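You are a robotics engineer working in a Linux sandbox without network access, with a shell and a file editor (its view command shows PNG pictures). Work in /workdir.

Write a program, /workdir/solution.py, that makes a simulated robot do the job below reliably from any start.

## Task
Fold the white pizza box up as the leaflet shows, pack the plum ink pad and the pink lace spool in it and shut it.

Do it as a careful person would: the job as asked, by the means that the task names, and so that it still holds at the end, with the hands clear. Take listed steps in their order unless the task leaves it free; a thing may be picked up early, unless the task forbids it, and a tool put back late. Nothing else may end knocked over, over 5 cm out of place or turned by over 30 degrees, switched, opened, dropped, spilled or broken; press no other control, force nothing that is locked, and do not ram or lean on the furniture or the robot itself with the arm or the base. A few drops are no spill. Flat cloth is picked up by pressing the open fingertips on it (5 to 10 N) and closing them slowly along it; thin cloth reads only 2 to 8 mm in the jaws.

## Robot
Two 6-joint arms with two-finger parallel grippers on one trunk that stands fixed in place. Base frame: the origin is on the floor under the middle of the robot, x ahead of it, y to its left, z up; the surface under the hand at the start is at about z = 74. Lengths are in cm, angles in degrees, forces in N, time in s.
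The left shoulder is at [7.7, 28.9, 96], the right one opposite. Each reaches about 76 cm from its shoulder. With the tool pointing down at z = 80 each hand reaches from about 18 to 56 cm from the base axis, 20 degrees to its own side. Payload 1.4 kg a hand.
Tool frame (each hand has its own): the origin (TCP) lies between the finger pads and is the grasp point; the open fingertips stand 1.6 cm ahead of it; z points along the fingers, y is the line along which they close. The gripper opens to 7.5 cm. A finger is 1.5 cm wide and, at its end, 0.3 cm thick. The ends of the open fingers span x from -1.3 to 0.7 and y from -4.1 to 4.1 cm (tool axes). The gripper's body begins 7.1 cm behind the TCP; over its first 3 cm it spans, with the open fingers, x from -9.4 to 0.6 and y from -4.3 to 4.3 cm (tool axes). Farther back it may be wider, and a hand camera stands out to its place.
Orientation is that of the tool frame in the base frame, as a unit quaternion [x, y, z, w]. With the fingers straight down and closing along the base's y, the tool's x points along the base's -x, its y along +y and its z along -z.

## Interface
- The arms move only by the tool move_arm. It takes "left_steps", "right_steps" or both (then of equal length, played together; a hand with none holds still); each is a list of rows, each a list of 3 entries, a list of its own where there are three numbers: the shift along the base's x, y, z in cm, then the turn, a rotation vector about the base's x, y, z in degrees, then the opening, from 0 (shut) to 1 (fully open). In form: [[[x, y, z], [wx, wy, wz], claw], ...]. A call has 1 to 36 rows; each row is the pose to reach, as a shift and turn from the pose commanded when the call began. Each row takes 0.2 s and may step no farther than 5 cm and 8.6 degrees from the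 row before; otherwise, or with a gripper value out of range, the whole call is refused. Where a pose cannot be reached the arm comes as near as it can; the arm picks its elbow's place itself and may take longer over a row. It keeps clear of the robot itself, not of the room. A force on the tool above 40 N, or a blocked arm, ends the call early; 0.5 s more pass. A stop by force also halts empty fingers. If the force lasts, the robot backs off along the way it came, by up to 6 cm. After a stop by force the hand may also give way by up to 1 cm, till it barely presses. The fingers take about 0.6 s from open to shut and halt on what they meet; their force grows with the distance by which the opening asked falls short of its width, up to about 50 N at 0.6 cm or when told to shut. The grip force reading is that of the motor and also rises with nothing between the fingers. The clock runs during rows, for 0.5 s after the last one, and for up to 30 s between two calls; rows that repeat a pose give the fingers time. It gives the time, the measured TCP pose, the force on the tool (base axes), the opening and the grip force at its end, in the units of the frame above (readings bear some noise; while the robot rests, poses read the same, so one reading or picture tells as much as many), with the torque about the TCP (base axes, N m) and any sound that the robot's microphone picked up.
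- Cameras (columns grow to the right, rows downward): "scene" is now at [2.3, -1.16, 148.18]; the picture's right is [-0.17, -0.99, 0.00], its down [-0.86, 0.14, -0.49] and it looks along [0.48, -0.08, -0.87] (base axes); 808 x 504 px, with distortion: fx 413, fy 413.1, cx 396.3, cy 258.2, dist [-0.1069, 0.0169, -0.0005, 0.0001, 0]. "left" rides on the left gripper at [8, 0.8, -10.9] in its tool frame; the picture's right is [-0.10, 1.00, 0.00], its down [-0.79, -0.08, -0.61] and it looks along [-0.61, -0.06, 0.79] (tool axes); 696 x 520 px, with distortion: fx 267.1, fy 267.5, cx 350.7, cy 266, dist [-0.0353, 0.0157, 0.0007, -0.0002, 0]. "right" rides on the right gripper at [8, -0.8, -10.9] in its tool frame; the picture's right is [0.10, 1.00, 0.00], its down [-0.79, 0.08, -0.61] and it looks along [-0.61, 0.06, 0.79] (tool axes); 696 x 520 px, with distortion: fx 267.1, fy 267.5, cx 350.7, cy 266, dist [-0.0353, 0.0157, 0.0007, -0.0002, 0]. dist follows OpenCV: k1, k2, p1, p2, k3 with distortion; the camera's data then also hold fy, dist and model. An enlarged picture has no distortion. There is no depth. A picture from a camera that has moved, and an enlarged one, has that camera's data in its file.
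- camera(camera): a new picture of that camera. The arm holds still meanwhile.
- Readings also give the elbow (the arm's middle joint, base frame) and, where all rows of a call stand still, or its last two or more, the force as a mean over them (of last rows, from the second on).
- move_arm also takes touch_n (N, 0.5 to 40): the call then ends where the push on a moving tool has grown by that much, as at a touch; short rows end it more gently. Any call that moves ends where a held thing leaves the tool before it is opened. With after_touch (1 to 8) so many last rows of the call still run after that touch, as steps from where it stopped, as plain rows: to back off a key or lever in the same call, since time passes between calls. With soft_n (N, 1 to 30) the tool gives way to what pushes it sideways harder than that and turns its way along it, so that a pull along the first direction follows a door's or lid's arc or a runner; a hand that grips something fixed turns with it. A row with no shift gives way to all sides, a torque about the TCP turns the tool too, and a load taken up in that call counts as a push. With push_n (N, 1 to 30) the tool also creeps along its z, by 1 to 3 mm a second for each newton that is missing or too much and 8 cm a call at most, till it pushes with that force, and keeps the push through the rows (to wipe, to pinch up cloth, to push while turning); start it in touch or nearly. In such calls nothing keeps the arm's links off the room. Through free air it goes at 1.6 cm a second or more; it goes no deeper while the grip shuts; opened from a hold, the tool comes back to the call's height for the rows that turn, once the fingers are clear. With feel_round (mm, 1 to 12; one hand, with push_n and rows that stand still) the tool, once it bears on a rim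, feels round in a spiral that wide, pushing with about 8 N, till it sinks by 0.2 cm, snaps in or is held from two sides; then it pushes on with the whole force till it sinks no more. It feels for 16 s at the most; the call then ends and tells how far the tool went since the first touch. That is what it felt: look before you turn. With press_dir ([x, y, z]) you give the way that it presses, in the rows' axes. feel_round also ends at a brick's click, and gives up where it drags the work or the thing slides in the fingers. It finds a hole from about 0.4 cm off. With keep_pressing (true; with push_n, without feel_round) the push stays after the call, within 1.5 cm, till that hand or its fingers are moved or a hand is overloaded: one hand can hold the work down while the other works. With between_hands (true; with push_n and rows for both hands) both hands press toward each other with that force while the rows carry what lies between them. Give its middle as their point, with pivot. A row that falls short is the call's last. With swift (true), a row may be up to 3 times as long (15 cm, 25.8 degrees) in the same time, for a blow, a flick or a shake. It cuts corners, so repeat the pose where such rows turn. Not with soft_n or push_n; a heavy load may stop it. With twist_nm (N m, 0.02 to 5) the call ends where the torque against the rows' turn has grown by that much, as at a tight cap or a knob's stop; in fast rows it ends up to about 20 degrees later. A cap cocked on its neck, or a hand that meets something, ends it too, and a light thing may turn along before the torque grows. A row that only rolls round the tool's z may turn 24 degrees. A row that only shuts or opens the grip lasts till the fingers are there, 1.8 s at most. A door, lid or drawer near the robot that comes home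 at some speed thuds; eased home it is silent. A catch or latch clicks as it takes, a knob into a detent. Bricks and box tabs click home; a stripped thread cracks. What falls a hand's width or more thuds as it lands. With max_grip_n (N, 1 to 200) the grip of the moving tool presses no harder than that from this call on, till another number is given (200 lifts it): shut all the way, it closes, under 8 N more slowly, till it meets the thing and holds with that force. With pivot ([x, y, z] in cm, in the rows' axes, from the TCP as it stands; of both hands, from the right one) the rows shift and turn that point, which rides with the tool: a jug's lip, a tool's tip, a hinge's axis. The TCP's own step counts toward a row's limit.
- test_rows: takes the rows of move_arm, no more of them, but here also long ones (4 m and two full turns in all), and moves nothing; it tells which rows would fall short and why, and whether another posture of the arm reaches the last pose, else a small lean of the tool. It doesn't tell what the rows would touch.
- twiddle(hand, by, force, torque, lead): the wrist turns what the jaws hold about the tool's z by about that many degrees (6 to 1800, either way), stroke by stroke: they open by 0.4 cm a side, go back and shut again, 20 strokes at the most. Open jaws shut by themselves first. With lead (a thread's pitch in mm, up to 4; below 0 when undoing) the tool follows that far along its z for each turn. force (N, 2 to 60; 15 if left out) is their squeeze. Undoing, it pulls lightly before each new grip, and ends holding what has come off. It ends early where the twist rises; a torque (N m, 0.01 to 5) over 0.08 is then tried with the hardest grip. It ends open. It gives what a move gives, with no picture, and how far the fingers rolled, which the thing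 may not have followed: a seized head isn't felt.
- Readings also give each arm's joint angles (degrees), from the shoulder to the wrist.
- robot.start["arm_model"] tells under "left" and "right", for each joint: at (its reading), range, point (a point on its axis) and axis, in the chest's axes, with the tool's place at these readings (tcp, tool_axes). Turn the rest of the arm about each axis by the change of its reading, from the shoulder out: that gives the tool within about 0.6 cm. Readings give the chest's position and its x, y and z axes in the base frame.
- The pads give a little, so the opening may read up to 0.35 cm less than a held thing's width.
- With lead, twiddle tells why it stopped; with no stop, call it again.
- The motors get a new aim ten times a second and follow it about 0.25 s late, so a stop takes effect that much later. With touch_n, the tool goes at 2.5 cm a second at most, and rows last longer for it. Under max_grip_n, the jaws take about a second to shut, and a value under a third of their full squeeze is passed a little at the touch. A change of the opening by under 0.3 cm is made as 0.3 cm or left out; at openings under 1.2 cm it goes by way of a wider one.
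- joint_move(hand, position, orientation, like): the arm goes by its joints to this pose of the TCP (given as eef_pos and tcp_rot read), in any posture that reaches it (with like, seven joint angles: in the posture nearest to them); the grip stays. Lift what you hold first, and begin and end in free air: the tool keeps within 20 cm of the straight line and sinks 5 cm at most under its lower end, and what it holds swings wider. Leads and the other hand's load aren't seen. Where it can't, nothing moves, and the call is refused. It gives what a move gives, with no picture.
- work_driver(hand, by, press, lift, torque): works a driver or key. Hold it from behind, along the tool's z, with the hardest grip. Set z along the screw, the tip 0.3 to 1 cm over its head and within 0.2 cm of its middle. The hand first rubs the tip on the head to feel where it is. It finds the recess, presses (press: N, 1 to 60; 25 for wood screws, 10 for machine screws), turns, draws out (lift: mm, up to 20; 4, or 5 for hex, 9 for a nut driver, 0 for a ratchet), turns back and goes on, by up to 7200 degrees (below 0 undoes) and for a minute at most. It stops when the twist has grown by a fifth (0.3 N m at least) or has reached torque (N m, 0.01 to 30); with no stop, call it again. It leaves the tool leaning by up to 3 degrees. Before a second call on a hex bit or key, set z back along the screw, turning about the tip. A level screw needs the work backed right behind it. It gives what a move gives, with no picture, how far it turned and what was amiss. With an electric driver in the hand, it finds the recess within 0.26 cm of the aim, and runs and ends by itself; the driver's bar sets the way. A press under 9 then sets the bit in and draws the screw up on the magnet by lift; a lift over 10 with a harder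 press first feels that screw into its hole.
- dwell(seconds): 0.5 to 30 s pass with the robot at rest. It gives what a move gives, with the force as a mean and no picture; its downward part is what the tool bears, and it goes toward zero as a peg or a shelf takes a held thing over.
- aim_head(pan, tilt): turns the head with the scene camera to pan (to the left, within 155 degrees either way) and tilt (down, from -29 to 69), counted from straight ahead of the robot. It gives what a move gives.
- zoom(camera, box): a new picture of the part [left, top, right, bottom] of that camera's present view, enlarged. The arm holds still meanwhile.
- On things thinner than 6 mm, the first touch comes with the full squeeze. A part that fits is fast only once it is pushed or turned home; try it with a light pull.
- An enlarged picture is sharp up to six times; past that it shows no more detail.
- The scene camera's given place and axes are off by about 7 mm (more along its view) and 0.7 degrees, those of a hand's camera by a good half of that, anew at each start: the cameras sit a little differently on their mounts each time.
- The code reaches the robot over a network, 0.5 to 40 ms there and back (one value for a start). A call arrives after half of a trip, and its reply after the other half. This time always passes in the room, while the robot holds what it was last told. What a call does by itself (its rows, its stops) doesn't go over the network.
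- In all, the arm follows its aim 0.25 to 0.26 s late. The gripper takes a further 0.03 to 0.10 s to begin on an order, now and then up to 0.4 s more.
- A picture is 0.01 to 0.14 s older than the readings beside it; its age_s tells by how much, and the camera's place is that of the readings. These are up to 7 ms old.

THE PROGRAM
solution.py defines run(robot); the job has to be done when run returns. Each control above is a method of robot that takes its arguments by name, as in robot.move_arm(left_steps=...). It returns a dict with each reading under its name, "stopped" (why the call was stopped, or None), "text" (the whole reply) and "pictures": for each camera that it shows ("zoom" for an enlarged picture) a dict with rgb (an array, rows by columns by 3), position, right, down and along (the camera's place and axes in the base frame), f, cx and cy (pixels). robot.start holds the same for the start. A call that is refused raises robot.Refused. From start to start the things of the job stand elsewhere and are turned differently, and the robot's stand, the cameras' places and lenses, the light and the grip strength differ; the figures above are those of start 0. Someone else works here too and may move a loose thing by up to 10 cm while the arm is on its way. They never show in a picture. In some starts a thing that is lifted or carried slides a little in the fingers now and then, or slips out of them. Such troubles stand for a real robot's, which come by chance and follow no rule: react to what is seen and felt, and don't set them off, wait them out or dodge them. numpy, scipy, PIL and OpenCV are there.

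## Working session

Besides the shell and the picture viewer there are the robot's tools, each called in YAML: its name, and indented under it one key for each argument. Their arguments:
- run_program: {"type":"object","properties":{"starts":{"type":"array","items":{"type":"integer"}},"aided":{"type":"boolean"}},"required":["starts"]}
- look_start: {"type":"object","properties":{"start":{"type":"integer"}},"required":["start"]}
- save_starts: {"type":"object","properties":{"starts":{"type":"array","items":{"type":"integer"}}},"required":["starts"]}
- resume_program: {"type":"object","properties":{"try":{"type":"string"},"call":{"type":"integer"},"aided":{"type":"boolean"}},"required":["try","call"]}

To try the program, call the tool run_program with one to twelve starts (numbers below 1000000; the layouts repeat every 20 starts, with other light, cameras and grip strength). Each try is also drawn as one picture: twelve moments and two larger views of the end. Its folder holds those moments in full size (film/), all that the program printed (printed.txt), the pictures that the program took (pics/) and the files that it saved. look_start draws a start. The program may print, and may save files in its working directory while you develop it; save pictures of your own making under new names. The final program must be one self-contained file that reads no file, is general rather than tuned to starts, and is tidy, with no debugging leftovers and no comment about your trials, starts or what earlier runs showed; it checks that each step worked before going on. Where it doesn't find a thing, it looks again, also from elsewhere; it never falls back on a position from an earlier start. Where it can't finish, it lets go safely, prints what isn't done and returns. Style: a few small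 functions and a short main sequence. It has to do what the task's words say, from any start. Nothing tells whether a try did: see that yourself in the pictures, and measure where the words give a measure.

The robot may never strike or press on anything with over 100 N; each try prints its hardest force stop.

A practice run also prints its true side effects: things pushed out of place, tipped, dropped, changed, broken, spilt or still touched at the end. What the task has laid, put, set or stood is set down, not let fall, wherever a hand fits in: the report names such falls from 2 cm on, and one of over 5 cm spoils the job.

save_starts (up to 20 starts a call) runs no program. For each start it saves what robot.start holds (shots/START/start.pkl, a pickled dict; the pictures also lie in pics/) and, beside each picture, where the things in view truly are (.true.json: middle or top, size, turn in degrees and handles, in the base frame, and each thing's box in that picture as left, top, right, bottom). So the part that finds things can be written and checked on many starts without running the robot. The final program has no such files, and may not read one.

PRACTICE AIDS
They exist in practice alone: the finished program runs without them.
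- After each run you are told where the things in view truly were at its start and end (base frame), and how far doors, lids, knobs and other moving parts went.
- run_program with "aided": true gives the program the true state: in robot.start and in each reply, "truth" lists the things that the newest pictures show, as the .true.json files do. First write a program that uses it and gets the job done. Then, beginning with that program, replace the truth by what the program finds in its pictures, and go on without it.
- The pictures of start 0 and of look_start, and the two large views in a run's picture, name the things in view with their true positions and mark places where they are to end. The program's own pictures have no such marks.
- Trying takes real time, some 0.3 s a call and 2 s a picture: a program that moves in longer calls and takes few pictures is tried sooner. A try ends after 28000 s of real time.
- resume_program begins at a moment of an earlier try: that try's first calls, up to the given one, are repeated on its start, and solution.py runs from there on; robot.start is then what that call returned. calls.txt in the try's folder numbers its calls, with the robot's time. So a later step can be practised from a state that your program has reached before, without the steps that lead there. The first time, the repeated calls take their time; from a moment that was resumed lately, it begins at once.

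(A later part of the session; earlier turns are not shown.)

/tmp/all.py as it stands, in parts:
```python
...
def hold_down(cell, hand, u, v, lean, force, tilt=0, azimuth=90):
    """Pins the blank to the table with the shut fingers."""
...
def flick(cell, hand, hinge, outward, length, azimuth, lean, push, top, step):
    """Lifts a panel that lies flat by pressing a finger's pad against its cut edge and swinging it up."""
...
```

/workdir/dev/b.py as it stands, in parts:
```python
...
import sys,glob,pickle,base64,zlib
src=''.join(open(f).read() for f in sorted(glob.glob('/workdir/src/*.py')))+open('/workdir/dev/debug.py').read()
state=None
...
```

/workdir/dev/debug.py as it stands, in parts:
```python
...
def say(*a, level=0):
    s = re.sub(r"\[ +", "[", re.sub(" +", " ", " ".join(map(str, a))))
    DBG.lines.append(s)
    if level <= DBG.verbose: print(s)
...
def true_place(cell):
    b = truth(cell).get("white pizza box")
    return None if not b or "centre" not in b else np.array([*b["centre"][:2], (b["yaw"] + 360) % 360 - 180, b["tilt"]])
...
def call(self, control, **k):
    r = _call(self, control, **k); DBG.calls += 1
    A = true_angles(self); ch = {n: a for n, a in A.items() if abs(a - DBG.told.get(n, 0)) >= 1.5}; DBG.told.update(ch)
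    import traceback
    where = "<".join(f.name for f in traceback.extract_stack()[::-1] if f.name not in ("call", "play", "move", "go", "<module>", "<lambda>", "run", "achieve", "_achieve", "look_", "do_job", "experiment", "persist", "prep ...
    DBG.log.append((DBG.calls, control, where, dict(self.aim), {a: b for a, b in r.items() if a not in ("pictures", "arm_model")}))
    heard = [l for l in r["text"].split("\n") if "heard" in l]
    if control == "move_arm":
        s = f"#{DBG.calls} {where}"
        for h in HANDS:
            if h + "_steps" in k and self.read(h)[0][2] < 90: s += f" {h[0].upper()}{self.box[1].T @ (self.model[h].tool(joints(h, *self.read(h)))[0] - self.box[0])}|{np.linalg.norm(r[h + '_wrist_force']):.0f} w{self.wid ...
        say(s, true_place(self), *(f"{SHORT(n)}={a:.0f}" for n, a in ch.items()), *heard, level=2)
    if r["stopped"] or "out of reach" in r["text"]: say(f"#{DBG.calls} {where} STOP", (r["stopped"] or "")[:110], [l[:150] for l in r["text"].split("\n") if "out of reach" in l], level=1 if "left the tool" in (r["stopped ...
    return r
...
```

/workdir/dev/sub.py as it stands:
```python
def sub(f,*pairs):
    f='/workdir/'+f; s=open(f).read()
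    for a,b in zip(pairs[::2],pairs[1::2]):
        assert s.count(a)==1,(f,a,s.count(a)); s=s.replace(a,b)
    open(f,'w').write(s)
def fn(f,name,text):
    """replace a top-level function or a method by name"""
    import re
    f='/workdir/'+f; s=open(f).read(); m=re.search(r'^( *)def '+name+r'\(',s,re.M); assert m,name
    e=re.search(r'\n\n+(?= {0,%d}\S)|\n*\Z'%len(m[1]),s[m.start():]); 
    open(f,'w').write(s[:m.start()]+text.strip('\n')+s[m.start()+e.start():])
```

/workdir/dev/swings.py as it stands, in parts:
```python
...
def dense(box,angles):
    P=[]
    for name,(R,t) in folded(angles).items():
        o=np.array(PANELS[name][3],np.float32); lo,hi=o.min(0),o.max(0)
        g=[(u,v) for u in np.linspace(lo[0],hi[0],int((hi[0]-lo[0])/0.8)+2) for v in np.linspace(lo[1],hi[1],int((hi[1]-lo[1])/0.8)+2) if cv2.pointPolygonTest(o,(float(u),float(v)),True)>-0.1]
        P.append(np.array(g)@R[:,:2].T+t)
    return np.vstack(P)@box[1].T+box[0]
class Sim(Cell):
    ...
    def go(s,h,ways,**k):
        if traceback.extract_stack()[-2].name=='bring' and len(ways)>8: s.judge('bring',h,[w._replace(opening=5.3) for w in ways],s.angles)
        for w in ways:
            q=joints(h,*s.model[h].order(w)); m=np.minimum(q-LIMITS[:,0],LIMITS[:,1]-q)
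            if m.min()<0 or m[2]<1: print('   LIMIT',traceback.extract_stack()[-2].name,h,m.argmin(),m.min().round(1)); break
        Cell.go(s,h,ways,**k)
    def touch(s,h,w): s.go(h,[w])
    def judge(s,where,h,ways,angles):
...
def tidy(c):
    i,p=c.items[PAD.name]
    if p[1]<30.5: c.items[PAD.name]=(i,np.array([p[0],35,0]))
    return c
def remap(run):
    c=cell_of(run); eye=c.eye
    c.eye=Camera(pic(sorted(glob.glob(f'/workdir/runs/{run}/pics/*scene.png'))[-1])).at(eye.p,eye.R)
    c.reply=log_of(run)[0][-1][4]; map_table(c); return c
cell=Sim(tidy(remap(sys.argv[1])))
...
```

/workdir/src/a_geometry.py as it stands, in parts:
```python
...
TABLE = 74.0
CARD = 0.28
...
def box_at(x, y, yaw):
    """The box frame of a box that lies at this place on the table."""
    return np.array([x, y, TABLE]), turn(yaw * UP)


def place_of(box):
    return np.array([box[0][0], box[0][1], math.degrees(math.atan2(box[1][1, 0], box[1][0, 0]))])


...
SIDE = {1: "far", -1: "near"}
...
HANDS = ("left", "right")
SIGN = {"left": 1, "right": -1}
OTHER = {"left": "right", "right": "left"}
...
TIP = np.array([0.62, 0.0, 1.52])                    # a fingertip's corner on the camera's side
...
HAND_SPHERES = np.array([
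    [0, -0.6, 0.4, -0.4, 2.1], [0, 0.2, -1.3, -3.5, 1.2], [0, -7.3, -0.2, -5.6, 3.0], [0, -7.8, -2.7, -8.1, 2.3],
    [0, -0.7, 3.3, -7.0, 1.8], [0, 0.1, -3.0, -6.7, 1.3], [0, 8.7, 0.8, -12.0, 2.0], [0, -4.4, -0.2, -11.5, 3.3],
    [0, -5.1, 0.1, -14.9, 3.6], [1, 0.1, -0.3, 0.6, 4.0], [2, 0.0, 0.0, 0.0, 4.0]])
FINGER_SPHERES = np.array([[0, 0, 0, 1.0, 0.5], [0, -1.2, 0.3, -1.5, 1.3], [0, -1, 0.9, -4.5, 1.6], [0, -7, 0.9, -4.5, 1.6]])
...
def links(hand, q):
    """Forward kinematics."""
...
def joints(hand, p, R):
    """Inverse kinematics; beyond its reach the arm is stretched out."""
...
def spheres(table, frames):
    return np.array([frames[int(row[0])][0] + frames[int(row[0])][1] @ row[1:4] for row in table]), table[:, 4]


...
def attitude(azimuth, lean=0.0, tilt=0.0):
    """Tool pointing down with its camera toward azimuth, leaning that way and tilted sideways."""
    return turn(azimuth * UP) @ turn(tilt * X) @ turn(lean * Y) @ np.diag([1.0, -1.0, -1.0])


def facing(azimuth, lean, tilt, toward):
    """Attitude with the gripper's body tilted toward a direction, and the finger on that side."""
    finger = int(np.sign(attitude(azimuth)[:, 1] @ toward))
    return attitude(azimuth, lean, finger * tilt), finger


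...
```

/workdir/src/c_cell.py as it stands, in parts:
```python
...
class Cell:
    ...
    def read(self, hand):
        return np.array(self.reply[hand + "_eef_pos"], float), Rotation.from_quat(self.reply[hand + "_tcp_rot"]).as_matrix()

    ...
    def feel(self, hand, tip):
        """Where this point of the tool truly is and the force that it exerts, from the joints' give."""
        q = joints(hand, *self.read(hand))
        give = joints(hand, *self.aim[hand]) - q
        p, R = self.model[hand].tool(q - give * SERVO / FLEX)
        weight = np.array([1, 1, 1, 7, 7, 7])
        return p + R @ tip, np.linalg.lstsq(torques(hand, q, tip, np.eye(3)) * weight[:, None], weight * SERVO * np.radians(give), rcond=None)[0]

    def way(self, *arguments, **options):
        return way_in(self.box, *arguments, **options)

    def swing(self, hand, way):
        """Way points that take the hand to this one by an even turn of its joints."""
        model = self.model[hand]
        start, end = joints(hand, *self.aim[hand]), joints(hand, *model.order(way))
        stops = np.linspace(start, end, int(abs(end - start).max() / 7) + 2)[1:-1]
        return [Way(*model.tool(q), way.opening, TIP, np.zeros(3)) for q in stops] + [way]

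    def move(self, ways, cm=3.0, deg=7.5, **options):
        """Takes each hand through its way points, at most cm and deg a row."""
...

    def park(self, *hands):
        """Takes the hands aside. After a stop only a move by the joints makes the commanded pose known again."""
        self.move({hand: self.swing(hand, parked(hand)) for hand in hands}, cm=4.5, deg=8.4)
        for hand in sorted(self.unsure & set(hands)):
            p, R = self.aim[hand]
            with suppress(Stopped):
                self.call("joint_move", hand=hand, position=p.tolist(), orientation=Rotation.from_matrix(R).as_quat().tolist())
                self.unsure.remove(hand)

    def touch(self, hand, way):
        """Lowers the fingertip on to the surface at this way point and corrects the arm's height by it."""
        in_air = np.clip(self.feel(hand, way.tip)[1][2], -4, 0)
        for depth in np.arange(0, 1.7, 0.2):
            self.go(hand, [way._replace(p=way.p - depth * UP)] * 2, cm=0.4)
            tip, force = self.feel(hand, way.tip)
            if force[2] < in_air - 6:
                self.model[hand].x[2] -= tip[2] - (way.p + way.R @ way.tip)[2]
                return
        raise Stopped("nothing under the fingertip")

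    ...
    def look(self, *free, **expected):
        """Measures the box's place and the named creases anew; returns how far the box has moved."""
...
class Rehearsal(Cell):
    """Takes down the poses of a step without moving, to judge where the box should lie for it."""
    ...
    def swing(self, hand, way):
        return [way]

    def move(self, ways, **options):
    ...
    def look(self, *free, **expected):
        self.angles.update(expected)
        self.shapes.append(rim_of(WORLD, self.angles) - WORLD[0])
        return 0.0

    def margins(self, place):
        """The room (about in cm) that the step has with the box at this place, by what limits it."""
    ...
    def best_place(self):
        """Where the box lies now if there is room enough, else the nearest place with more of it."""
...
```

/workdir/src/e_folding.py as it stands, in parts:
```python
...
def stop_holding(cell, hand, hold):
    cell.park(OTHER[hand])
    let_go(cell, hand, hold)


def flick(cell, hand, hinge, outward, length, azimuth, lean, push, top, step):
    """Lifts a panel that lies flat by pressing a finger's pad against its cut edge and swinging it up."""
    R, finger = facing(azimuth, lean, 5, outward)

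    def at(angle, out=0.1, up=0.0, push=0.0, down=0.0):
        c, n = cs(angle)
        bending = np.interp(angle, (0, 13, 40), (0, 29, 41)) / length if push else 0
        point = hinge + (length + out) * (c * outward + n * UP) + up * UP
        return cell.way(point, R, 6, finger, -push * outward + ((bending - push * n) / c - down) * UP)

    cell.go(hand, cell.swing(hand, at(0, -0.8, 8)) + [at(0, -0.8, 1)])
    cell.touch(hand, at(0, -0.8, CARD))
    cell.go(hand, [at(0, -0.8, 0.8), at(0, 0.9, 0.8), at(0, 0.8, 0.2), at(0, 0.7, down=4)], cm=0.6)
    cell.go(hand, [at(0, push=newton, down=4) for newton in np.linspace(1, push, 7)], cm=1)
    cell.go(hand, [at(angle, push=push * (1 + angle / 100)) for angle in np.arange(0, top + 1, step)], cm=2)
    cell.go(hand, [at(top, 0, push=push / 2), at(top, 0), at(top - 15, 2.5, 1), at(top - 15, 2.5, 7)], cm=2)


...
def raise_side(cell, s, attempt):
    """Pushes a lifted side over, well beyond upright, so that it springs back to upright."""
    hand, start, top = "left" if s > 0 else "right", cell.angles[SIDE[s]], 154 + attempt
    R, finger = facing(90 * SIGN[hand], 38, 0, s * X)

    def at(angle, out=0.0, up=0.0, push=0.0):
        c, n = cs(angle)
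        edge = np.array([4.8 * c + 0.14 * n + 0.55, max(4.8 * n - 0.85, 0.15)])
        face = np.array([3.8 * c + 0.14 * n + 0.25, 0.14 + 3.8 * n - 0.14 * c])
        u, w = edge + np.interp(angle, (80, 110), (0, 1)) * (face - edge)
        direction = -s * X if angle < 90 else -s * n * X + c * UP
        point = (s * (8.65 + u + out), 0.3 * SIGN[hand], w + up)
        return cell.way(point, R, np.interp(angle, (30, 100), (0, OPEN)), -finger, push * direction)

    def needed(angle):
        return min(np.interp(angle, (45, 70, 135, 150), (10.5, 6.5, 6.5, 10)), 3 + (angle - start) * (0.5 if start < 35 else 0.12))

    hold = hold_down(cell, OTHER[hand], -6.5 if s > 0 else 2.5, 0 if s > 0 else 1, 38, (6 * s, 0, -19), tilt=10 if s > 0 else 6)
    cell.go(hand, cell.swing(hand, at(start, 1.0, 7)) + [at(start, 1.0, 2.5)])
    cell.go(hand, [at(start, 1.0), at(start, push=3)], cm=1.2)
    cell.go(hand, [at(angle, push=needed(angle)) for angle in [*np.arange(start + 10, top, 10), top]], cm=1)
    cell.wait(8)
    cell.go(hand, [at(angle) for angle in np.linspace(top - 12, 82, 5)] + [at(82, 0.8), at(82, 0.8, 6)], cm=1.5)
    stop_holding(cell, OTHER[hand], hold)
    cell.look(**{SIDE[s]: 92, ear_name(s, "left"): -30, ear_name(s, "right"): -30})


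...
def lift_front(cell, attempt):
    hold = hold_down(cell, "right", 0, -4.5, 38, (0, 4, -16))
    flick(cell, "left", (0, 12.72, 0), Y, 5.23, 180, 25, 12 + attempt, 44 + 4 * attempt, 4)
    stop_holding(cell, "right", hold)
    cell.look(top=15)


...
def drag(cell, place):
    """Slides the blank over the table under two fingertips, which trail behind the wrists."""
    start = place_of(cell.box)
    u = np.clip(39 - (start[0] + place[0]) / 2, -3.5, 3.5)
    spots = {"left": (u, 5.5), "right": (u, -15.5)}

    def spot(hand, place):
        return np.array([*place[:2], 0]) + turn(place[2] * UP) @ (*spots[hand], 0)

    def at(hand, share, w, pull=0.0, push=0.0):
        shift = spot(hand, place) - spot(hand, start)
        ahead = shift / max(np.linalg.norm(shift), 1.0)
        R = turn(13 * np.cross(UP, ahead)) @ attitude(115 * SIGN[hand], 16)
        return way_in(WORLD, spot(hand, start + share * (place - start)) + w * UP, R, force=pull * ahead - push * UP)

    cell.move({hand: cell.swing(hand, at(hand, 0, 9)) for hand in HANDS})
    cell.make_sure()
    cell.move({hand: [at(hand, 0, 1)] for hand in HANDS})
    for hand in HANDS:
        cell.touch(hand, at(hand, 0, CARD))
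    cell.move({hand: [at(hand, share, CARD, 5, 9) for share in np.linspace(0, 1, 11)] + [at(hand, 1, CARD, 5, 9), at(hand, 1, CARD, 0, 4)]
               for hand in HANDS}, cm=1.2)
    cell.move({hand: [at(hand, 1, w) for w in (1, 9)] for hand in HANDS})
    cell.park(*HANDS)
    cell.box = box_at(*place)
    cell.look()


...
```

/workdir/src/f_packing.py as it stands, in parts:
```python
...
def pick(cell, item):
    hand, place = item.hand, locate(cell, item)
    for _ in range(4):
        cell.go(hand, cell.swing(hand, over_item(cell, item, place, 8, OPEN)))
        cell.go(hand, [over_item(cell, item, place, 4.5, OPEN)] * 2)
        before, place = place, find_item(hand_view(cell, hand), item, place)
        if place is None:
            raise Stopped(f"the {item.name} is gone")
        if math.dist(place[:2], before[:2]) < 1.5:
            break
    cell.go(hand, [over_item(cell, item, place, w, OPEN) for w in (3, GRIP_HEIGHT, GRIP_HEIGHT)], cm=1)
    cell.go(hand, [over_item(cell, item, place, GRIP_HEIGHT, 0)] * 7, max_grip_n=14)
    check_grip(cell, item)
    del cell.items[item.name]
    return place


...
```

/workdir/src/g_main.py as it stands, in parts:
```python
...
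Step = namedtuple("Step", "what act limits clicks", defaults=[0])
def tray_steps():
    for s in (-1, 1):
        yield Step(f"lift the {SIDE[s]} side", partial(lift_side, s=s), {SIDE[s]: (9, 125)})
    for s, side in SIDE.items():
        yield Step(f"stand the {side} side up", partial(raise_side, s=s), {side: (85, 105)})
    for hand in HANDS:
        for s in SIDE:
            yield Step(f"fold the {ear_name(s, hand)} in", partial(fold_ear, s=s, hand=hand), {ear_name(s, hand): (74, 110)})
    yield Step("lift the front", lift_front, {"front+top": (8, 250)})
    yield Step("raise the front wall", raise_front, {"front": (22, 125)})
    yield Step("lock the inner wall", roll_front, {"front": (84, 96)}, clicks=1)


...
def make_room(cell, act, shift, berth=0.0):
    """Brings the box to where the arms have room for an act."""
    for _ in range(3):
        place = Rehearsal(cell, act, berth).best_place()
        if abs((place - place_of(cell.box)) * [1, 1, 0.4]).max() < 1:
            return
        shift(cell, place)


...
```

resume_program:
  try: "078_start23"
  call: 81
  aided: true

```text
start 23: the program ran to its end; ended at 222 s after 52 calls; force stops 0; side effects: kit box is still touched; picture: runs/079_start23/film.png
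truly, at the start (base frame, cm): white pizza box middle [33.2, -2.0, 74.1], turned -173.0 degrees; plum ink pad middle [32.8, 25.6, 74.8], turned -114.0 degrees; white pizza box inside top [33.2, -2.2, 74.3], turned -173.0 degrees; pink lace spool middle [30.4, -40.6, 74.9], turned -97.0 degrees; white pizza box right back ear middle [23.5, -13.6, 74.1], turned to 0.0 degrees (shut 90.0, open 0.0); white pizza box back wall middle [34.5, -12.2, 74.1], turned to -0.0 degrees (shut 90.0, open 0.0); white pizza box right lid wing middle [25.8, -23.5, 74.1], turned to 0.0 degrees (shut 90.0, open 0.0); white pizza box lid middle [35.7, -22.0, 74.1], turned to 0.0 degrees (shut 90.0, open 0.0); white pizza box right front ear middle [20.9, 7.0, 74.1], turned to -0.0 degrees (shut 90.0, open 0.0); white pizza box front wall middle [31.9, 8.3, 74.1], turned to -0.0 degrees (shut 90.0, open 0.0); white pizza box wall top middle [31.6, 11.0, 74.1], turned to -0.0 degrees (shut 90.0, open 0.0); white pizza box inner wall middle [31.2, 13.6, 74.1], turned to 0.0 degrees (shut 90.0, open 0.0); white pizza box right side middle [22.2, -3.4, 74.1], turned to 0.0 degrees (shut 90.0, open 0.0); white pizza box lid flap middle [36.8, -31.2, 74.1], turned to 0.0 degrees (shut 90.0, open 0.0); white pizza box left lid wing middle [45.7, -21.0, 74.1], turned to 0.0 degrees (shut 90.0, open 0.0); white pizza box left back ear middle [45.4, -10.8, 74.1], turned to 0.0 degrees (shut 90.0, open 0.0)
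truly, at the end (base frame, cm): white pizza box middle [38.2, 1.3, 74.1], turned -174.0 degrees; plum ink pad middle [29.4, 35.8, 74.8], turned -90.0 degrees; white pizza box inside top [38.2, 1.1, 74.3], turned -174.0 degrees; pink lace spool middle [30.4, -40.6, 74.9], turned -97.0 degrees; white pizza box left side middle [49.2, 2.4, 74.2], turned to 0.0 degrees (shut 90.0, open 0.0); white pizza box right side middle [27.3, 0.3, 74.8], turned to 15.0 degrees (shut 90.0, open 0.0); white pizza box back wall middle [39.2, -9.0, 74.1], turned to 0.0 degrees (shut 90.0, open 0.0); white pizza box front wall middle [37.2, 11.6, 74.2], turned to 0.0 degrees (shut 90.0, open 0.0); white pizza box left front ear middle [48.2, 12.8, 74.2], turned to 0.0 degrees (shut 90.0, open 0.0); white pizza box wall top middle [37.0, 14.3, 74.2], turned to -0.0 degrees (shut 90.0, open 0.0); white pizza box right back ear middle [28.3, -10.0, 74.8], turned to 0.0 degrees (shut 90.0, open 0.0); white pizza box left back ear middle [50.2, -7.8, 74.2], turned to 0.0 degrees (shut 90.0, open 0.0); white pizza box right front ear middle [26.3, 10.7, 74.8], turned to 0.0 degrees (shut 90.0, open 0.0); white pizza box inner wall middle [36.7, 17.0, 74.2], turned to -0.0 degrees (shut 90.0, open 0.0); white pizza box lid middle [40.2, -18.7, 74.2], turned to -0.0 degrees (shut 90.0, open 0.0); white pizza box right lid wing middle [30.2, -20.0, 74.2], turned to 0.0 degrees (shut 90.0, open 0.0)
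truly, parts that move: white pizza box right back ear turns from 90 (shut) to 0 (open) degrees: 0 at the start, 0 to 0 on the way, 0 at the end; white pizza box back wall turns from 90 (shut) to 0 (open) degrees: -0 at the start, -0 to -0 on the way, 0 at the end; white pizza box right lid wing turns from 90 (shut) to 0 (open) degrees: 0 at the start, 0 to 0 on the way, 0 at the end; white pizza box lid turns from 90 (shut) to 0 (open) degrees: 0 at the start, 0 to 0 on the way, -0 at the end; white pizza box right front ear turns from 90 (shut) to 0 (open) degrees: -0 at the start, -0 to -0 on the way, 0 at the end; white pizza box front wall turns from 90 (shut) to 0 (open) degrees: -0 at the start, -0 to -0 on the way, 0 at the end; white pizza box wall top turns from 90 (shut) to 0 (open) degrees: -0 at the start, -0 to -0 on the way, -0 at the end; white pizza box inner wall turns from 90 (shut) to 0 (open) degrees: 0 at the start, 0 to 0 on the way, -0 at the end
down R[-14.4 -0.48 0.05] F[0.4 3.8 -9.8] |8 L[0.18 -0.06 0.17] F[-8.4 2. -16.8] |20 [38.1 1.3 6. 0. ] {'near': 0.0, 'far': 0.0}
push R[-14.2 -1.04 -0.15] F[15.4 6.3 -12.6] |18 L[0.15 -0.06 0.17] F[-8.3 2.1 -16.7] |21 [38. 1.3 6. 0. ] {'near': 0.0, 'far': 0.0}
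0 R[-14.15 -1.11 -0.19] F[15.3 6.4 -8.2] |19 L[0.15 -0.06 0.17] F[-8.3 2.1 -16.7] |21 [38. 1.3 6. 0. ] {'near': 0.0, 'far': 0.0}
4 R[-14.1 -1.09 -0.15] F[15. -0.3 4.6] |14 L[0.15 -0.06 0.17] F[-8.3 2.1 -16.7] |21 [38. 1.3 6. 0. ] {'near': 0.1, 'far': 0.0}
8 R[-14.08 -1.12 0.18] F[15.4 0. 5.1] |15 L[0.16 -0.05 0.17] F[-8.3 2. -16.8] |21 [38. 1.3 6. 0. ] {'near': 4.0, 'far': 0.0}
12 R[-14.03 -1.11 0.51] F[15.8 -0.1 6.3] |16 L[0.18 -0.06 0.17] F[-8.3 2. -16.8] |22 [38.1 1.3 6. 0. ] {'near': 8.0, 'far': 0.0}
16 R[-14.03 -1.13 0.81] F[16.1 -0.6 6.6] |13 L[0.19 -0.04 0.16] F[-8.4 2. -16.8] |22 [38.1 1.3 6. 0. ] {'near': 12.0, 'far': 0.0}
20 R[-13.89 -1.14 1.25] F[16.7 2. 1.5] |16 L[0.19 -0.04 0.16] F[-8.4 2. -16.8] |21 [38.1 1.3 6. 0. ] {'near': 17.3, 'far': 0.0}
25 R[-13.82 -1.16 1.53] F[16.9 -0.2 3.9] |19 L[0.2 -0.05 0.15] F[-8.4 2.1 -16.5] |23 [38.1 1.3 6. 0. ] {'near': 21.2, 'far': 0.0}
30 R[-13.6 -1.14 1.98] F[17.8 0.9 0.5] |20 L[0.22 -0.06 0.15] F[-8.4 2.1 -16.6] |22 [38.1 1.3 6. 0. ] {'near': 27.1, 'far': 0.0}
35 R[-13.46 -1.19 2.27] F[18.1 0.2 0.3] |20 L[0.23 -0.06 0.15] F[-8.4 2. -16.6] |22 [38.1 1.3 6. 0. ] {'near': 31.2, 'far': 0.0}
40 R[-13.1 -1.13 2.85] F[19.1 4. -7.8] |21 L[0.25 -0.06 0.15] F[-8.4 2. -16.6] |22 [38.1 1.3 6. 0. ] {'near': 39.0, 'far': 0.0}
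rest 13.8
#133 slow_flick STOP ['left hand out of reach, approached as far as the arm can: row 22 (row 22: the arm would meet the other arm; short by 2.0 cm and 0.0 degrees)']
Stopped: out of reach
ENDED: out of reach
calls 133 real 118s
```

```bash
cd /workdir && cat > /tmp/t.py <<'E'
exec(open('/workdir/dev/swings.py').read().split("cell=Sim")[0])
def variant(s,pin,tilt,az,lean=38):
    def act(cell):
        hand = "left" if s > 0 else "right"
        hold = hold_down(cell, OTHER[hand], -pin * s, 0, lean, (9 * s, 0, -19), tilt=tilt, azimuth=az)
        flick(cell, hand, (8.65 * s, 0.3 * SIGN[hand], 0), s * X, 4.8, 90 * SIGN[hand], 38, 14, 40, 4)
    return act
cells=[tidy(remap(f'058_start{s}')) for s in (22,26)]
for s in (-1,1):
  for v in ((6.5,10,90),(1,10,90),(1,20,90),(2.5,10,90),(2.5,20,90),(2.5,28,90),(2.5,15,75),(2.5,15,105),(2.5,15,90,48)):
    row=[]
    for c in cells:
        r=Rehearsal(c,variant(s,*v)); p=r.best_place(); m=r.margins(p); k=min(m,key=m.get); row.append(f"{p.round()} {k} {m[k]:.1f}")
    print(s,v,*row)
E
timeout 500 python3 /tmp/t.py
```

```text
-1 (6.5, 10, 90) [ 38.   9. -14.] table 2.0 [48.  2. 37.] arms 1.0
-1 (1, 10, 90) [ 36.  -4. -11.] arms -0.0 [51. 13. 11.] arms -0.4
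-1 (1, 20, 90) [ 39.   9. -23.] arms 0.5 [ 47.   6. -11.] arms 0.2
-1 (2.5, 10, 90) [ 38.   1. -22.] arms -0.4 [51. 13. 11.] arms -0.7
-1 (2.5, 20, 90) [ 39.   9. -17.] arms 1.2 [51. 13. 11.] arms -0.1
-1 (2.5, 28, 90) [37.  3. -9.] trunk 1.9 [ 42.   8. -10.] arms -0.1
-1 (2.5, 15, 75) [ 37.   9. -14.] arms 0.7 [45.  5. -5.] arms 0.0
-1 (2.5, 15, 105) [ 39.   7. -26.] arms 0.3 [51.  1. 35.] arms 0.7
-1 (2.5, 15, 90, 48) [ 39.   9. -23.] arms 0.9 [45.  5. 32.] arms 1.6
1 (6.5, 10, 90) [34.  0. -6.] table 2.0 [40. 19. 27.] arms 1.3
1 (1, 10, 90) [ 32. -15. -19.] joints -1.2 [39. -0.  0.] arms -0.7
1 (1, 20, 90) [27. -1. 19.] arms 1.3 [40. 25. 27.] arms 0.7
1 (2.5, 10, 90) [26. -5. 18.] arms 0.5 [40. 24. 19.] arms -0.1
1 (2.5, 20, 90) [33. -4. -9.] arms 1.7 [40. 21. 26.] arms 1.1
1 (2.5, 28, 90) [34. -1.  0.] table 2.0 [40. 11. 25.] arms 1.8
1 (2.5, 15, 75) [27. -3. 18.] arms 0.9 [40. 24. 14.] arms -0.0
1 (2.5, 15, 105) [28. -1. 19.] arms 1.6 [40. 27. 22.] arms 0.7
1 (2.5, 15, 90, 48) [31.  1. -3.] table 2.0 [41. 26. -1.] table 2.0
```

```bash
cd /workdir && cat > /tmp/t.py <<'E'
exec(open('/workdir/dev/swings.py').read().split("cell=Sim")[0])
import itertools
c=tidy(remap('058_start28')); c.distances=c.distances*0+50; c.items={}; c.table_edge=10
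def variant(s,pin,az,lean,tilt):
    def act(cell):
        hand = "left" if s > 0 else "right"
        cell.go(OTHER[hand],[cell.way((-pin*s,0,0.23),attitude(az*SIGN[OTHER[hand]],lean,tilt),force=(9*s,0,-19))])
        R, finger = facing(90*SIGN[hand], 38, 5, s*X)
        for p,f in (((13.6*s,0,0),(-14*s,0,3)),((12.4*s,0,3.1),(-17.5*s,0,-4))):
            cell.go(hand,[cell.way(p,R,6,finger,f)])
    return act
s=int(sys.argv[1])
places=list(itertools.product((36,40,44),(0,8),(-10,0,10)))
res=[]
for v in itertools.product((2.5,),(60,75,90,110,130),(25,38,48),(0,10,20,30)):
    r=Rehearsal(c,variant(s,*v)); M=[r.margins(np.array(p,float)) for p in places]
    m=np.array([min(x['joints'],x['trunk'],x['arms']) for x in M])
    res.append((np.minimum(m,1.5).mean(),v,(m>0.8).sum(),{k:round(float(np.median([x[k] for x in M])),1) for k in ('joints','trunk','arms')}))
res.sort(key=lambda r:-r[0])
for r in res[:9]: print(s,'%.2f'%r[0],*r[1:])
E
python3 /tmp/t.py -1 > /tmp/o1 & python3 /tmp/t.py 1 >/tmp/o2; wait; cat /tmp/o1 /tmp/o2
```

```text
-1 1.40 (2.5, 130, 25, 30) 18 {'joints': 6.5, 'trunk': 7.3, 'arms': 1.6}
-1 0.95 (2.5, 110, 48, 30) 10 {'joints': 7.2, 'trunk': 7.3, 'arms': 0.8}
-1 0.94 (2.5, 110, 38, 30) 11 {'joints': 6.2, 'trunk': 7.3, 'arms': 1.1}
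-1 0.89 (2.5, 110, 25, 20) 10 {'joints': 5.8, 'trunk': 7.3, 'arms': 1.2}
-1 0.87 (2.5, 110, 25, 30) 14 {'joints': 4.8, 'trunk': 7.3, 'arms': 2.3}
-1 0.71 (2.5, 130, 38, 30) 7 {'joints': 7.4, 'trunk': 7.3, 'arms': 0.7}
-1 0.63 (2.5, 130, 48, 30) 6 {'joints': 6.7, 'trunk': 7.3, 'arms': 0.6}
-1 0.54 (2.5, 110, 25, 10) 3 {'joints': 7.0, 'trunk': 7.3, 'arms': 0.5}
-1 0.53 (2.5, 130, 25, 20) 5 {'joints': 7.1, 'trunk': 7.3, 'arms': 0.5}
1 0.61 (2.5, 60, 25, 30) 14 {'joints': 5.1, 'trunk': 11.3, 'arms': 2.4}
1 0.61 (2.5, 60, 38, 30) 14 {'joints': 5.0, 'trunk': 12.9, 'arms': 2.0}
1 0.61 (2.5, 60, 48, 30) 14 {'joints': 4.6, 'trunk': 13.7, 'arms': 1.9}
1 0.61 (2.5, 75, 38, 30) 14 {'joints': 4.7, 'trunk': 10.2, 'arms': 2.3}
1 0.61 (2.5, 75, 48, 30) 14 {'joints': 4.4, 'trunk': 10.1, 'arms': 2.7}
1 0.61 (2.5, 90, 38, 30) 14 {'joints': 4.5, 'trunk': 8.4, 'arms': 2.4}
1 0.61 (2.5, 90, 48, 20) 14 {'joints': 4.6, 'trunk': 10.5, 'arms': 2.0}
1 0.61 (2.5, 90, 48, 30) 14 {'joints': 4.1, 'trunk': 7.3, 'arms': 3.2}
1 0.61 (2.5, 110, 48, 0) 14 {'joints': 5.1, 'trunk': 12.9, 'arms': 2.3}
```

```bash
cd /workdir && cat > /tmp/t.py <<'E'
exec(open('/workdir/dev/swings.py').read().split("cell=Sim")[0])
import itertools
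c=tidy(remap('058_start28')); c.distances=c.distances*0+50; c.items={}; c.table_edge=10; c.box=box_at(39,4,0)
def gap(hand,way,angles):
    P=dense(c.box,angles); P=P[P[:,2]>TABLE+0.8]
    f=np.vstack([(FINGER_SPHERES)*[1,1,k,1,1] for k in (1,-1)])
    cc,r=spheres(np.vstack([HAND_SPHERES[2:],f]),links(hand,joints(hand,way.p,way.R)).frames)
    return (np.linalg.norm(cc[:,None]-P,axis=2).min(1)-r).min()
def variant(s,pin,az,lean,tilt):
    def act(cell):
        hand = "left" if s > 0 else "right"
        cell.go(OTHER[hand],[cell.way((-pin*s,0,0.23),attitude(az*SIGN[OTHER[hand]],lean,tilt),force=(6*s,0,-19))])
        R, finger = facing(90*SIGN[hand], 38, 0, s*X)
        for p,o,f in (((14*s,0,0.3),0,(-8*s,0,0)),((11.5*s,0,3.5),3.5,(-8*s,0,0)),((5.6*s,0,1.9),7.5,(-4.4*s,0,-9))):
            cell.go(hand,[cell.way(p,R,o,-finger,f)])
    return act
s=int(sys.argv[1])
places=list(itertools.product((36,40,44),(0,8),(-10,0,10)))
res=[]; other=SIDE[-s]
A={other:93,other+' front ear':-35,other+' back ear':-35}
for v in itertools.product((2.5,),(90,110,130),(25,38,48),(0,10,20,30)):
    r=Rehearsal(c,variant(s,*v)); M=[r.margins(np.array(p,float)) for p in places]
    m=np.array([min(x['joints'],x['trunk'],x['arms']) for x in M]); h='right' if s>0 else 'left'
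    res.append((np.minimum(m,1.5).mean(),v,(m>0.8).sum(),{k:round(float(np.median([x[k] for x in M])),1) for k in ('joints','trunk','arms')},'wall %.1f'%gap(h,r.stages[1][h],A)))
res.sort(key=lambda r:-r[0])
for r in res[:12]+[r for r in res if r[1] in((2.5,90,38,10),(2.5,90,38,0))]: print(s,'%.2f'%r[0],*r[1:])
E
python3 /tmp/t.py -1 > /tmp/o1 & python3 /tmp/t.py 1 >/tmp/o2; wait; cat /tmp/o1 /tmp/o2
```

```text
-1 1.25 (2.5, 90, 38, 10) 14 {'joints': 6.4, 'trunk': 4.6, 'arms': 1.8} wall 0.7
-1 1.25 (2.5, 90, 48, 10) 14 {'joints': 6.8, 'trunk': 4.6, 'arms': 2.9} wall 0.2
-1 1.25 (2.5, 110, 25, 10) 14 {'joints': 6.8, 'trunk': 4.6, 'arms': 2.5} wall 1.9
-1 1.25 (2.5, 110, 38, 20) 14 {'joints': 6.8, 'trunk': 4.6, 'arms': 4.3} wall 0.6
-1 1.25 (2.5, 110, 48, 10) 14 {'joints': 6.8, 'trunk': 4.6, 'arms': 2.4} wall 2.0
-1 1.25 (2.5, 110, 48, 20) 14 {'joints': 6.9, 'trunk': 4.6, 'arms': 4.4} wall 0.9
-1 1.25 (2.5, 110, 48, 30) 14 {'joints': 6.8, 'trunk': 4.6, 'arms': 5.4} wall 0.2
-1 1.25 (2.5, 130, 25, 20) 14 {'joints': 6.8, 'trunk': 4.6, 'arms': 4.3} wall 1.6
-1 1.25 (2.5, 130, 25, 30) 14 {'joints': 6.2, 'trunk': 4.6, 'arms': 5.5} wall 0.5
-1 1.25 (2.5, 130, 38, 20) 14 {'joints': 6.9, 'trunk': 4.6, 'arms': 3.5} wall 2.5
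-1 1.25 (2.5, 130, 38, 30) 14 {'joints': 6.9, 'trunk': 4.6, 'arms': 4.5} wall 1.4
-1 1.25 (2.5, 130, 48, 20) 14 {'joints': 6.0, 'trunk': 4.6, 'arms': 3.3} wall 3.1
-1 1.25 (2.5, 90, 38, 10) 14 {'joints': 6.4, 'trunk': 4.6, 'arms': 1.8} wall 0.7
-1 -0.03 (2.5, 90, 38, 0) 1 {'joints': 6.9, 'trunk': 4.6, 'arms': -0.0} wall 2.0
1 0.76 (2.5, 90, 25, 10) 13 {'joints': 3.9, 'trunk': 14.7, 'arms': 2.7} wall 1.3
1 0.76 (2.5, 90, 25, 20) 13 {'joints': 3.9, 'trunk': 12.3, 'arms': 4.0} wall 0.2
1 0.76 (2.5, 90, 25, 30) 13 {'joints': 3.9, 'trunk': 9.0, 'arms': 5.3} wall -0.4
1 0.76 (2.5, 90, 38, 10) 13 {'joints': 3.9, 'trunk': 14.8, 'arms': 3.0} wall 0.7
1 0.76 (2.5, 90, 38, 20) 13 {'joints': 3.9, 'trunk': 11.9, 'arms': 4.3} wall -0.5
1 0.76 (2.5, 90, 38, 30) 13 {'joints': 3.9, 'trunk': 8.4, 'arms': 5.6} wall -1.0
1 0.76 (2.5, 90, 48, 10) 13 {'joints': 3.9, 'trunk': 13.7, 'arms': 2.9} wall 0.2
1 0.76 (2.5, 90, 48, 20) 13 {'joints': 3.9, 'trunk': 10.5, 'arms': 4.6} wall -1.1
1 0.76 (2.5, 90, 48, 30) 13 {'joints': 3.8, 'trunk': 7.3, 'arms': 5.9} wall -1.4
1 0.76 (2.5, 110, 25, 10) 13 {'joints': 3.9, 'trunk': 12.6, 'arms': 1.9} wall 1.2
1 0.76 (2.5, 110, 25, 20) 13 {'joints': 3.9, 'trunk': 11.2, 'arms': 3.1} wall 0.2
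1 0.76 (2.5, 110, 25, 30) 13 {'joints': 3.9, 'trunk': 8.6, 'arms': 4.3} wall -0.1
1 0.76 (2.5, 90, 38, 10) 13 {'joints': 3.9, 'trunk': 14.8, 'arms': 3.0} wall 0.7
1 0.21 (2.5, 90, 38, 0) 5 {'joints': 3.9, 'trunk': 16.1, 'arms': 0.7} wall 2.0
```

```bash
cd /workdir && cat > /tmp/e.py <<'E'
exec(open('/workdir/dev/sub.py').read())
sub('src/c_cell.py','''    def park(self, *hands):
        """Takes''','''    def follow(self, hand, ways):
        """Goes through the way points two at a time, pushing as much more or less as keeps the fingertip on them."""
        extra = np.zeros(3)
        for i in range(0, len(ways), 2):
            pair = [way._replace(force=way.force + extra) for way in ways[i:i + 2]]
            self.go(hand, pair, cm=1)
            miss = pair[-1].p + pair[-1].R @ pair[-1].tip - self.feel(hand, pair[-1].tip)[0]
            extra = np.clip(extra + [2.2, 2.2, 0] * miss, -5, 5)

    def park(self, *hands):
        """Takes''','''    def touch(self, hand, way):
        self.go(hand, [way])
''','''    def touch(self, hand, way):
        self.go(hand, [way])

    def follow(self, hand, ways):
        self.go(hand, ways)
''')
sub('src/e_folding.py','def flick(cell, hand, hinge, outward, length, azimuth, lean, push, top, step):','def flick(cell, hand, hinge, outward, length, azimuth, lean, push, top):',
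'push=push * (1 + angle / 100)) for angle in np.arange(0, top + 1, step)]','push=push * (1 + angle / 150)) for angle in np.linspace(0, top, 19)]',
'12 + attempt, 44 + 4 * attempt, 4)','13.5 + attempt, 44 + 3 * attempt)')
fn('src/e_folding.py','lift_side','''def hold_opposite(cell, s, push):
    """Pins the floor against a push on this side."""
    if s > 0:
        return hold_down(cell, "right", -2.5, 0, 45, (push, 0, -19), tilt=22)
    return hold_down(cell, "left", 2.2, 0, 25, (-push, 0, -19), tilt=29, azimuth=130)


def lift_side(cell, s, attempt):
    hand, hold = "left" if s > 0 else "right", hold_opposite(cell, s, 9)
    flick(cell, hand, (8.65 * s, 0.3 * SIGN[hand], 0), s * X, 4.8, 90 * SIGN[hand], 38, 14 + 1.5 * attempt, 41 + 2 * attempt)
    stop_holding(cell, OTHER[hand], hold)
    cell.look(**{SIDE[s]: 20})''')
sub('src/e_folding.py','''    hold = hold_down(cell, OTHER[hand], -6.5 if s > 0 else 2.5, 0 if s > 0 else 1, 38, (6 * s, 0, -19), tilt=10 if s > 0 else 6)
''','''    hold = hold_opposite(cell, s, 6)
''','''    cell.go(hand, [at(angle, push=needed(angle)) for angle in [*np.arange(start + 10, top, 10), top]], cm=1)
''','''    cell.follow(hand, [at(angle, push=needed(angle)) for angle in [*np.arange(start + 10, top, 10), top]])
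''','[3.8 * c + 0.14 * n + 0.25, 0.14 + 3.8 * n - 0.14 * c]','[3.6 * c + 0.14 * n + 0.25, 0.14 + 3.6 * n - 0.14 * c]','max(4.8 * n - 0.85, 0.15)','max(4.8 * n - 1.0, 0.15)',
'''    start = place_of(cell.box)
    u = np.clip''','''    start = place_of(cell.box)
    u = np.clip''','''    cell.move({hand: cell.swing(hand, at(hand, 0, 9)) for hand in HANDS})
''','''    shortest, longest = sorted(np.linalg.norm(spot(hand, place) - spot(hand, start)) for hand in HANDS)
    if shortest < 0.4 * longest:    # it does not turn about a fingertip that stands still, so this is only the first half of a detour
        place = (start + place) / 2 + [0, 4 if start[1] < 5 else -4, 0]
    cell.move({hand: cell.swing(hand, at(hand, 0, 9)) for hand in HANDS})
''','''[at(hand, share, CARD, 5, 9) for share in np.linspace(0, 1, 11)] + [at(hand, 1, CARD, 5, 9), at(hand, 1, CARD, 0, 4)]''',
'''[at(hand, share, CARD, 6.5, 9) for share in (*np.linspace(0, 1, 11), 1)] + [at(hand, 1, CARD, 0, 4)]''')
sub('src/g_main.py','''    for s in (-1, 1):
        yield Step(f"lift the {SIDE[s]} side", partial(lift_side, s=s), {SIDE[s]: (9, 125)})
    for s, side in SIDE.items():
''','''    for s, side in SIDE.items():
        yield Step(f"lift the {side} side", partial(lift_side, s=s), {side: (8, 125)})
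''','''    for _ in range(3):
        place = Rehearsal''','''    for _ in range(4):
        place = Rehearsal''')
sub('dev/debug.py','''        say(s, true_place(self),''','''        if where.startswith("follow") or where.startswith("flick"):
            h = [h for h in HANDS if h + "_steps" in k][0]; s += f" F{np.round(self.box[1].T @ self.feel(h, TIP)[1], 1)}"
        say(s, true_place(self),''')
sub('dev/swings.py','''    def touch(s,h,w)''','''    def follow(s,h,w): s.go(h,w)
    def touch(s,h,w)''')
E
python3 /tmp/e.py;  for s in 22 26; do echo == $s; python3 dev/swings.py "058_start$s" ready | head -14; done
```

```text
== 22
lift the far side [34. -1. -2.] {}
stand the far side up [34. -1. -2.] {}
lift the near side [ 40.   5. -19.] {}
stand the near side up [ 41.   4. -16.] {}
fold the far front ear in [ 41.   4. -16.] {}
fold the near front ear in [ 41.   4. -16.] {}
fold the far back ear in [36.  2. -3.] {}
fold the near back ear in [36.  2. -3.] {}
lift the front [36.  2. -3.] {}
raise the front wall [36.  2. -3.] {}
lock the inner wall [36.  2. -3.] {}
raise the back wall [37.  4. -5.] {}
fold the near wing in [44. 18. -9.] {}
fold the far wing in [ 38.  18. -16.] {}
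== 26
lift the far side [40. 21. 16.] {}
stand the far side up [40. 21. 16.] {}
lift the near side [ 45.  10. -26.] {}
stand the near side up [ 45.  10. -26.] {}
fold the far front ear in [ 44.  10. -15.] {}
fold the near front ear in [ 44.  10. -15.] {}
fold the far back ear in [40.  4. -7.] {}
fold the near back ear in [40.  4. -7.] {}
lift the front [40.  4. -7.] {}
raise the front wall [40.  4. -7.] {}
lock the inner wall [40.  7.  3.] {}
raise the back wall [40.  8. -1.] {}
fold the near wing in [46. 14. -5.] {}
fold the far wing in [ 40.  12. -16.] {}
```

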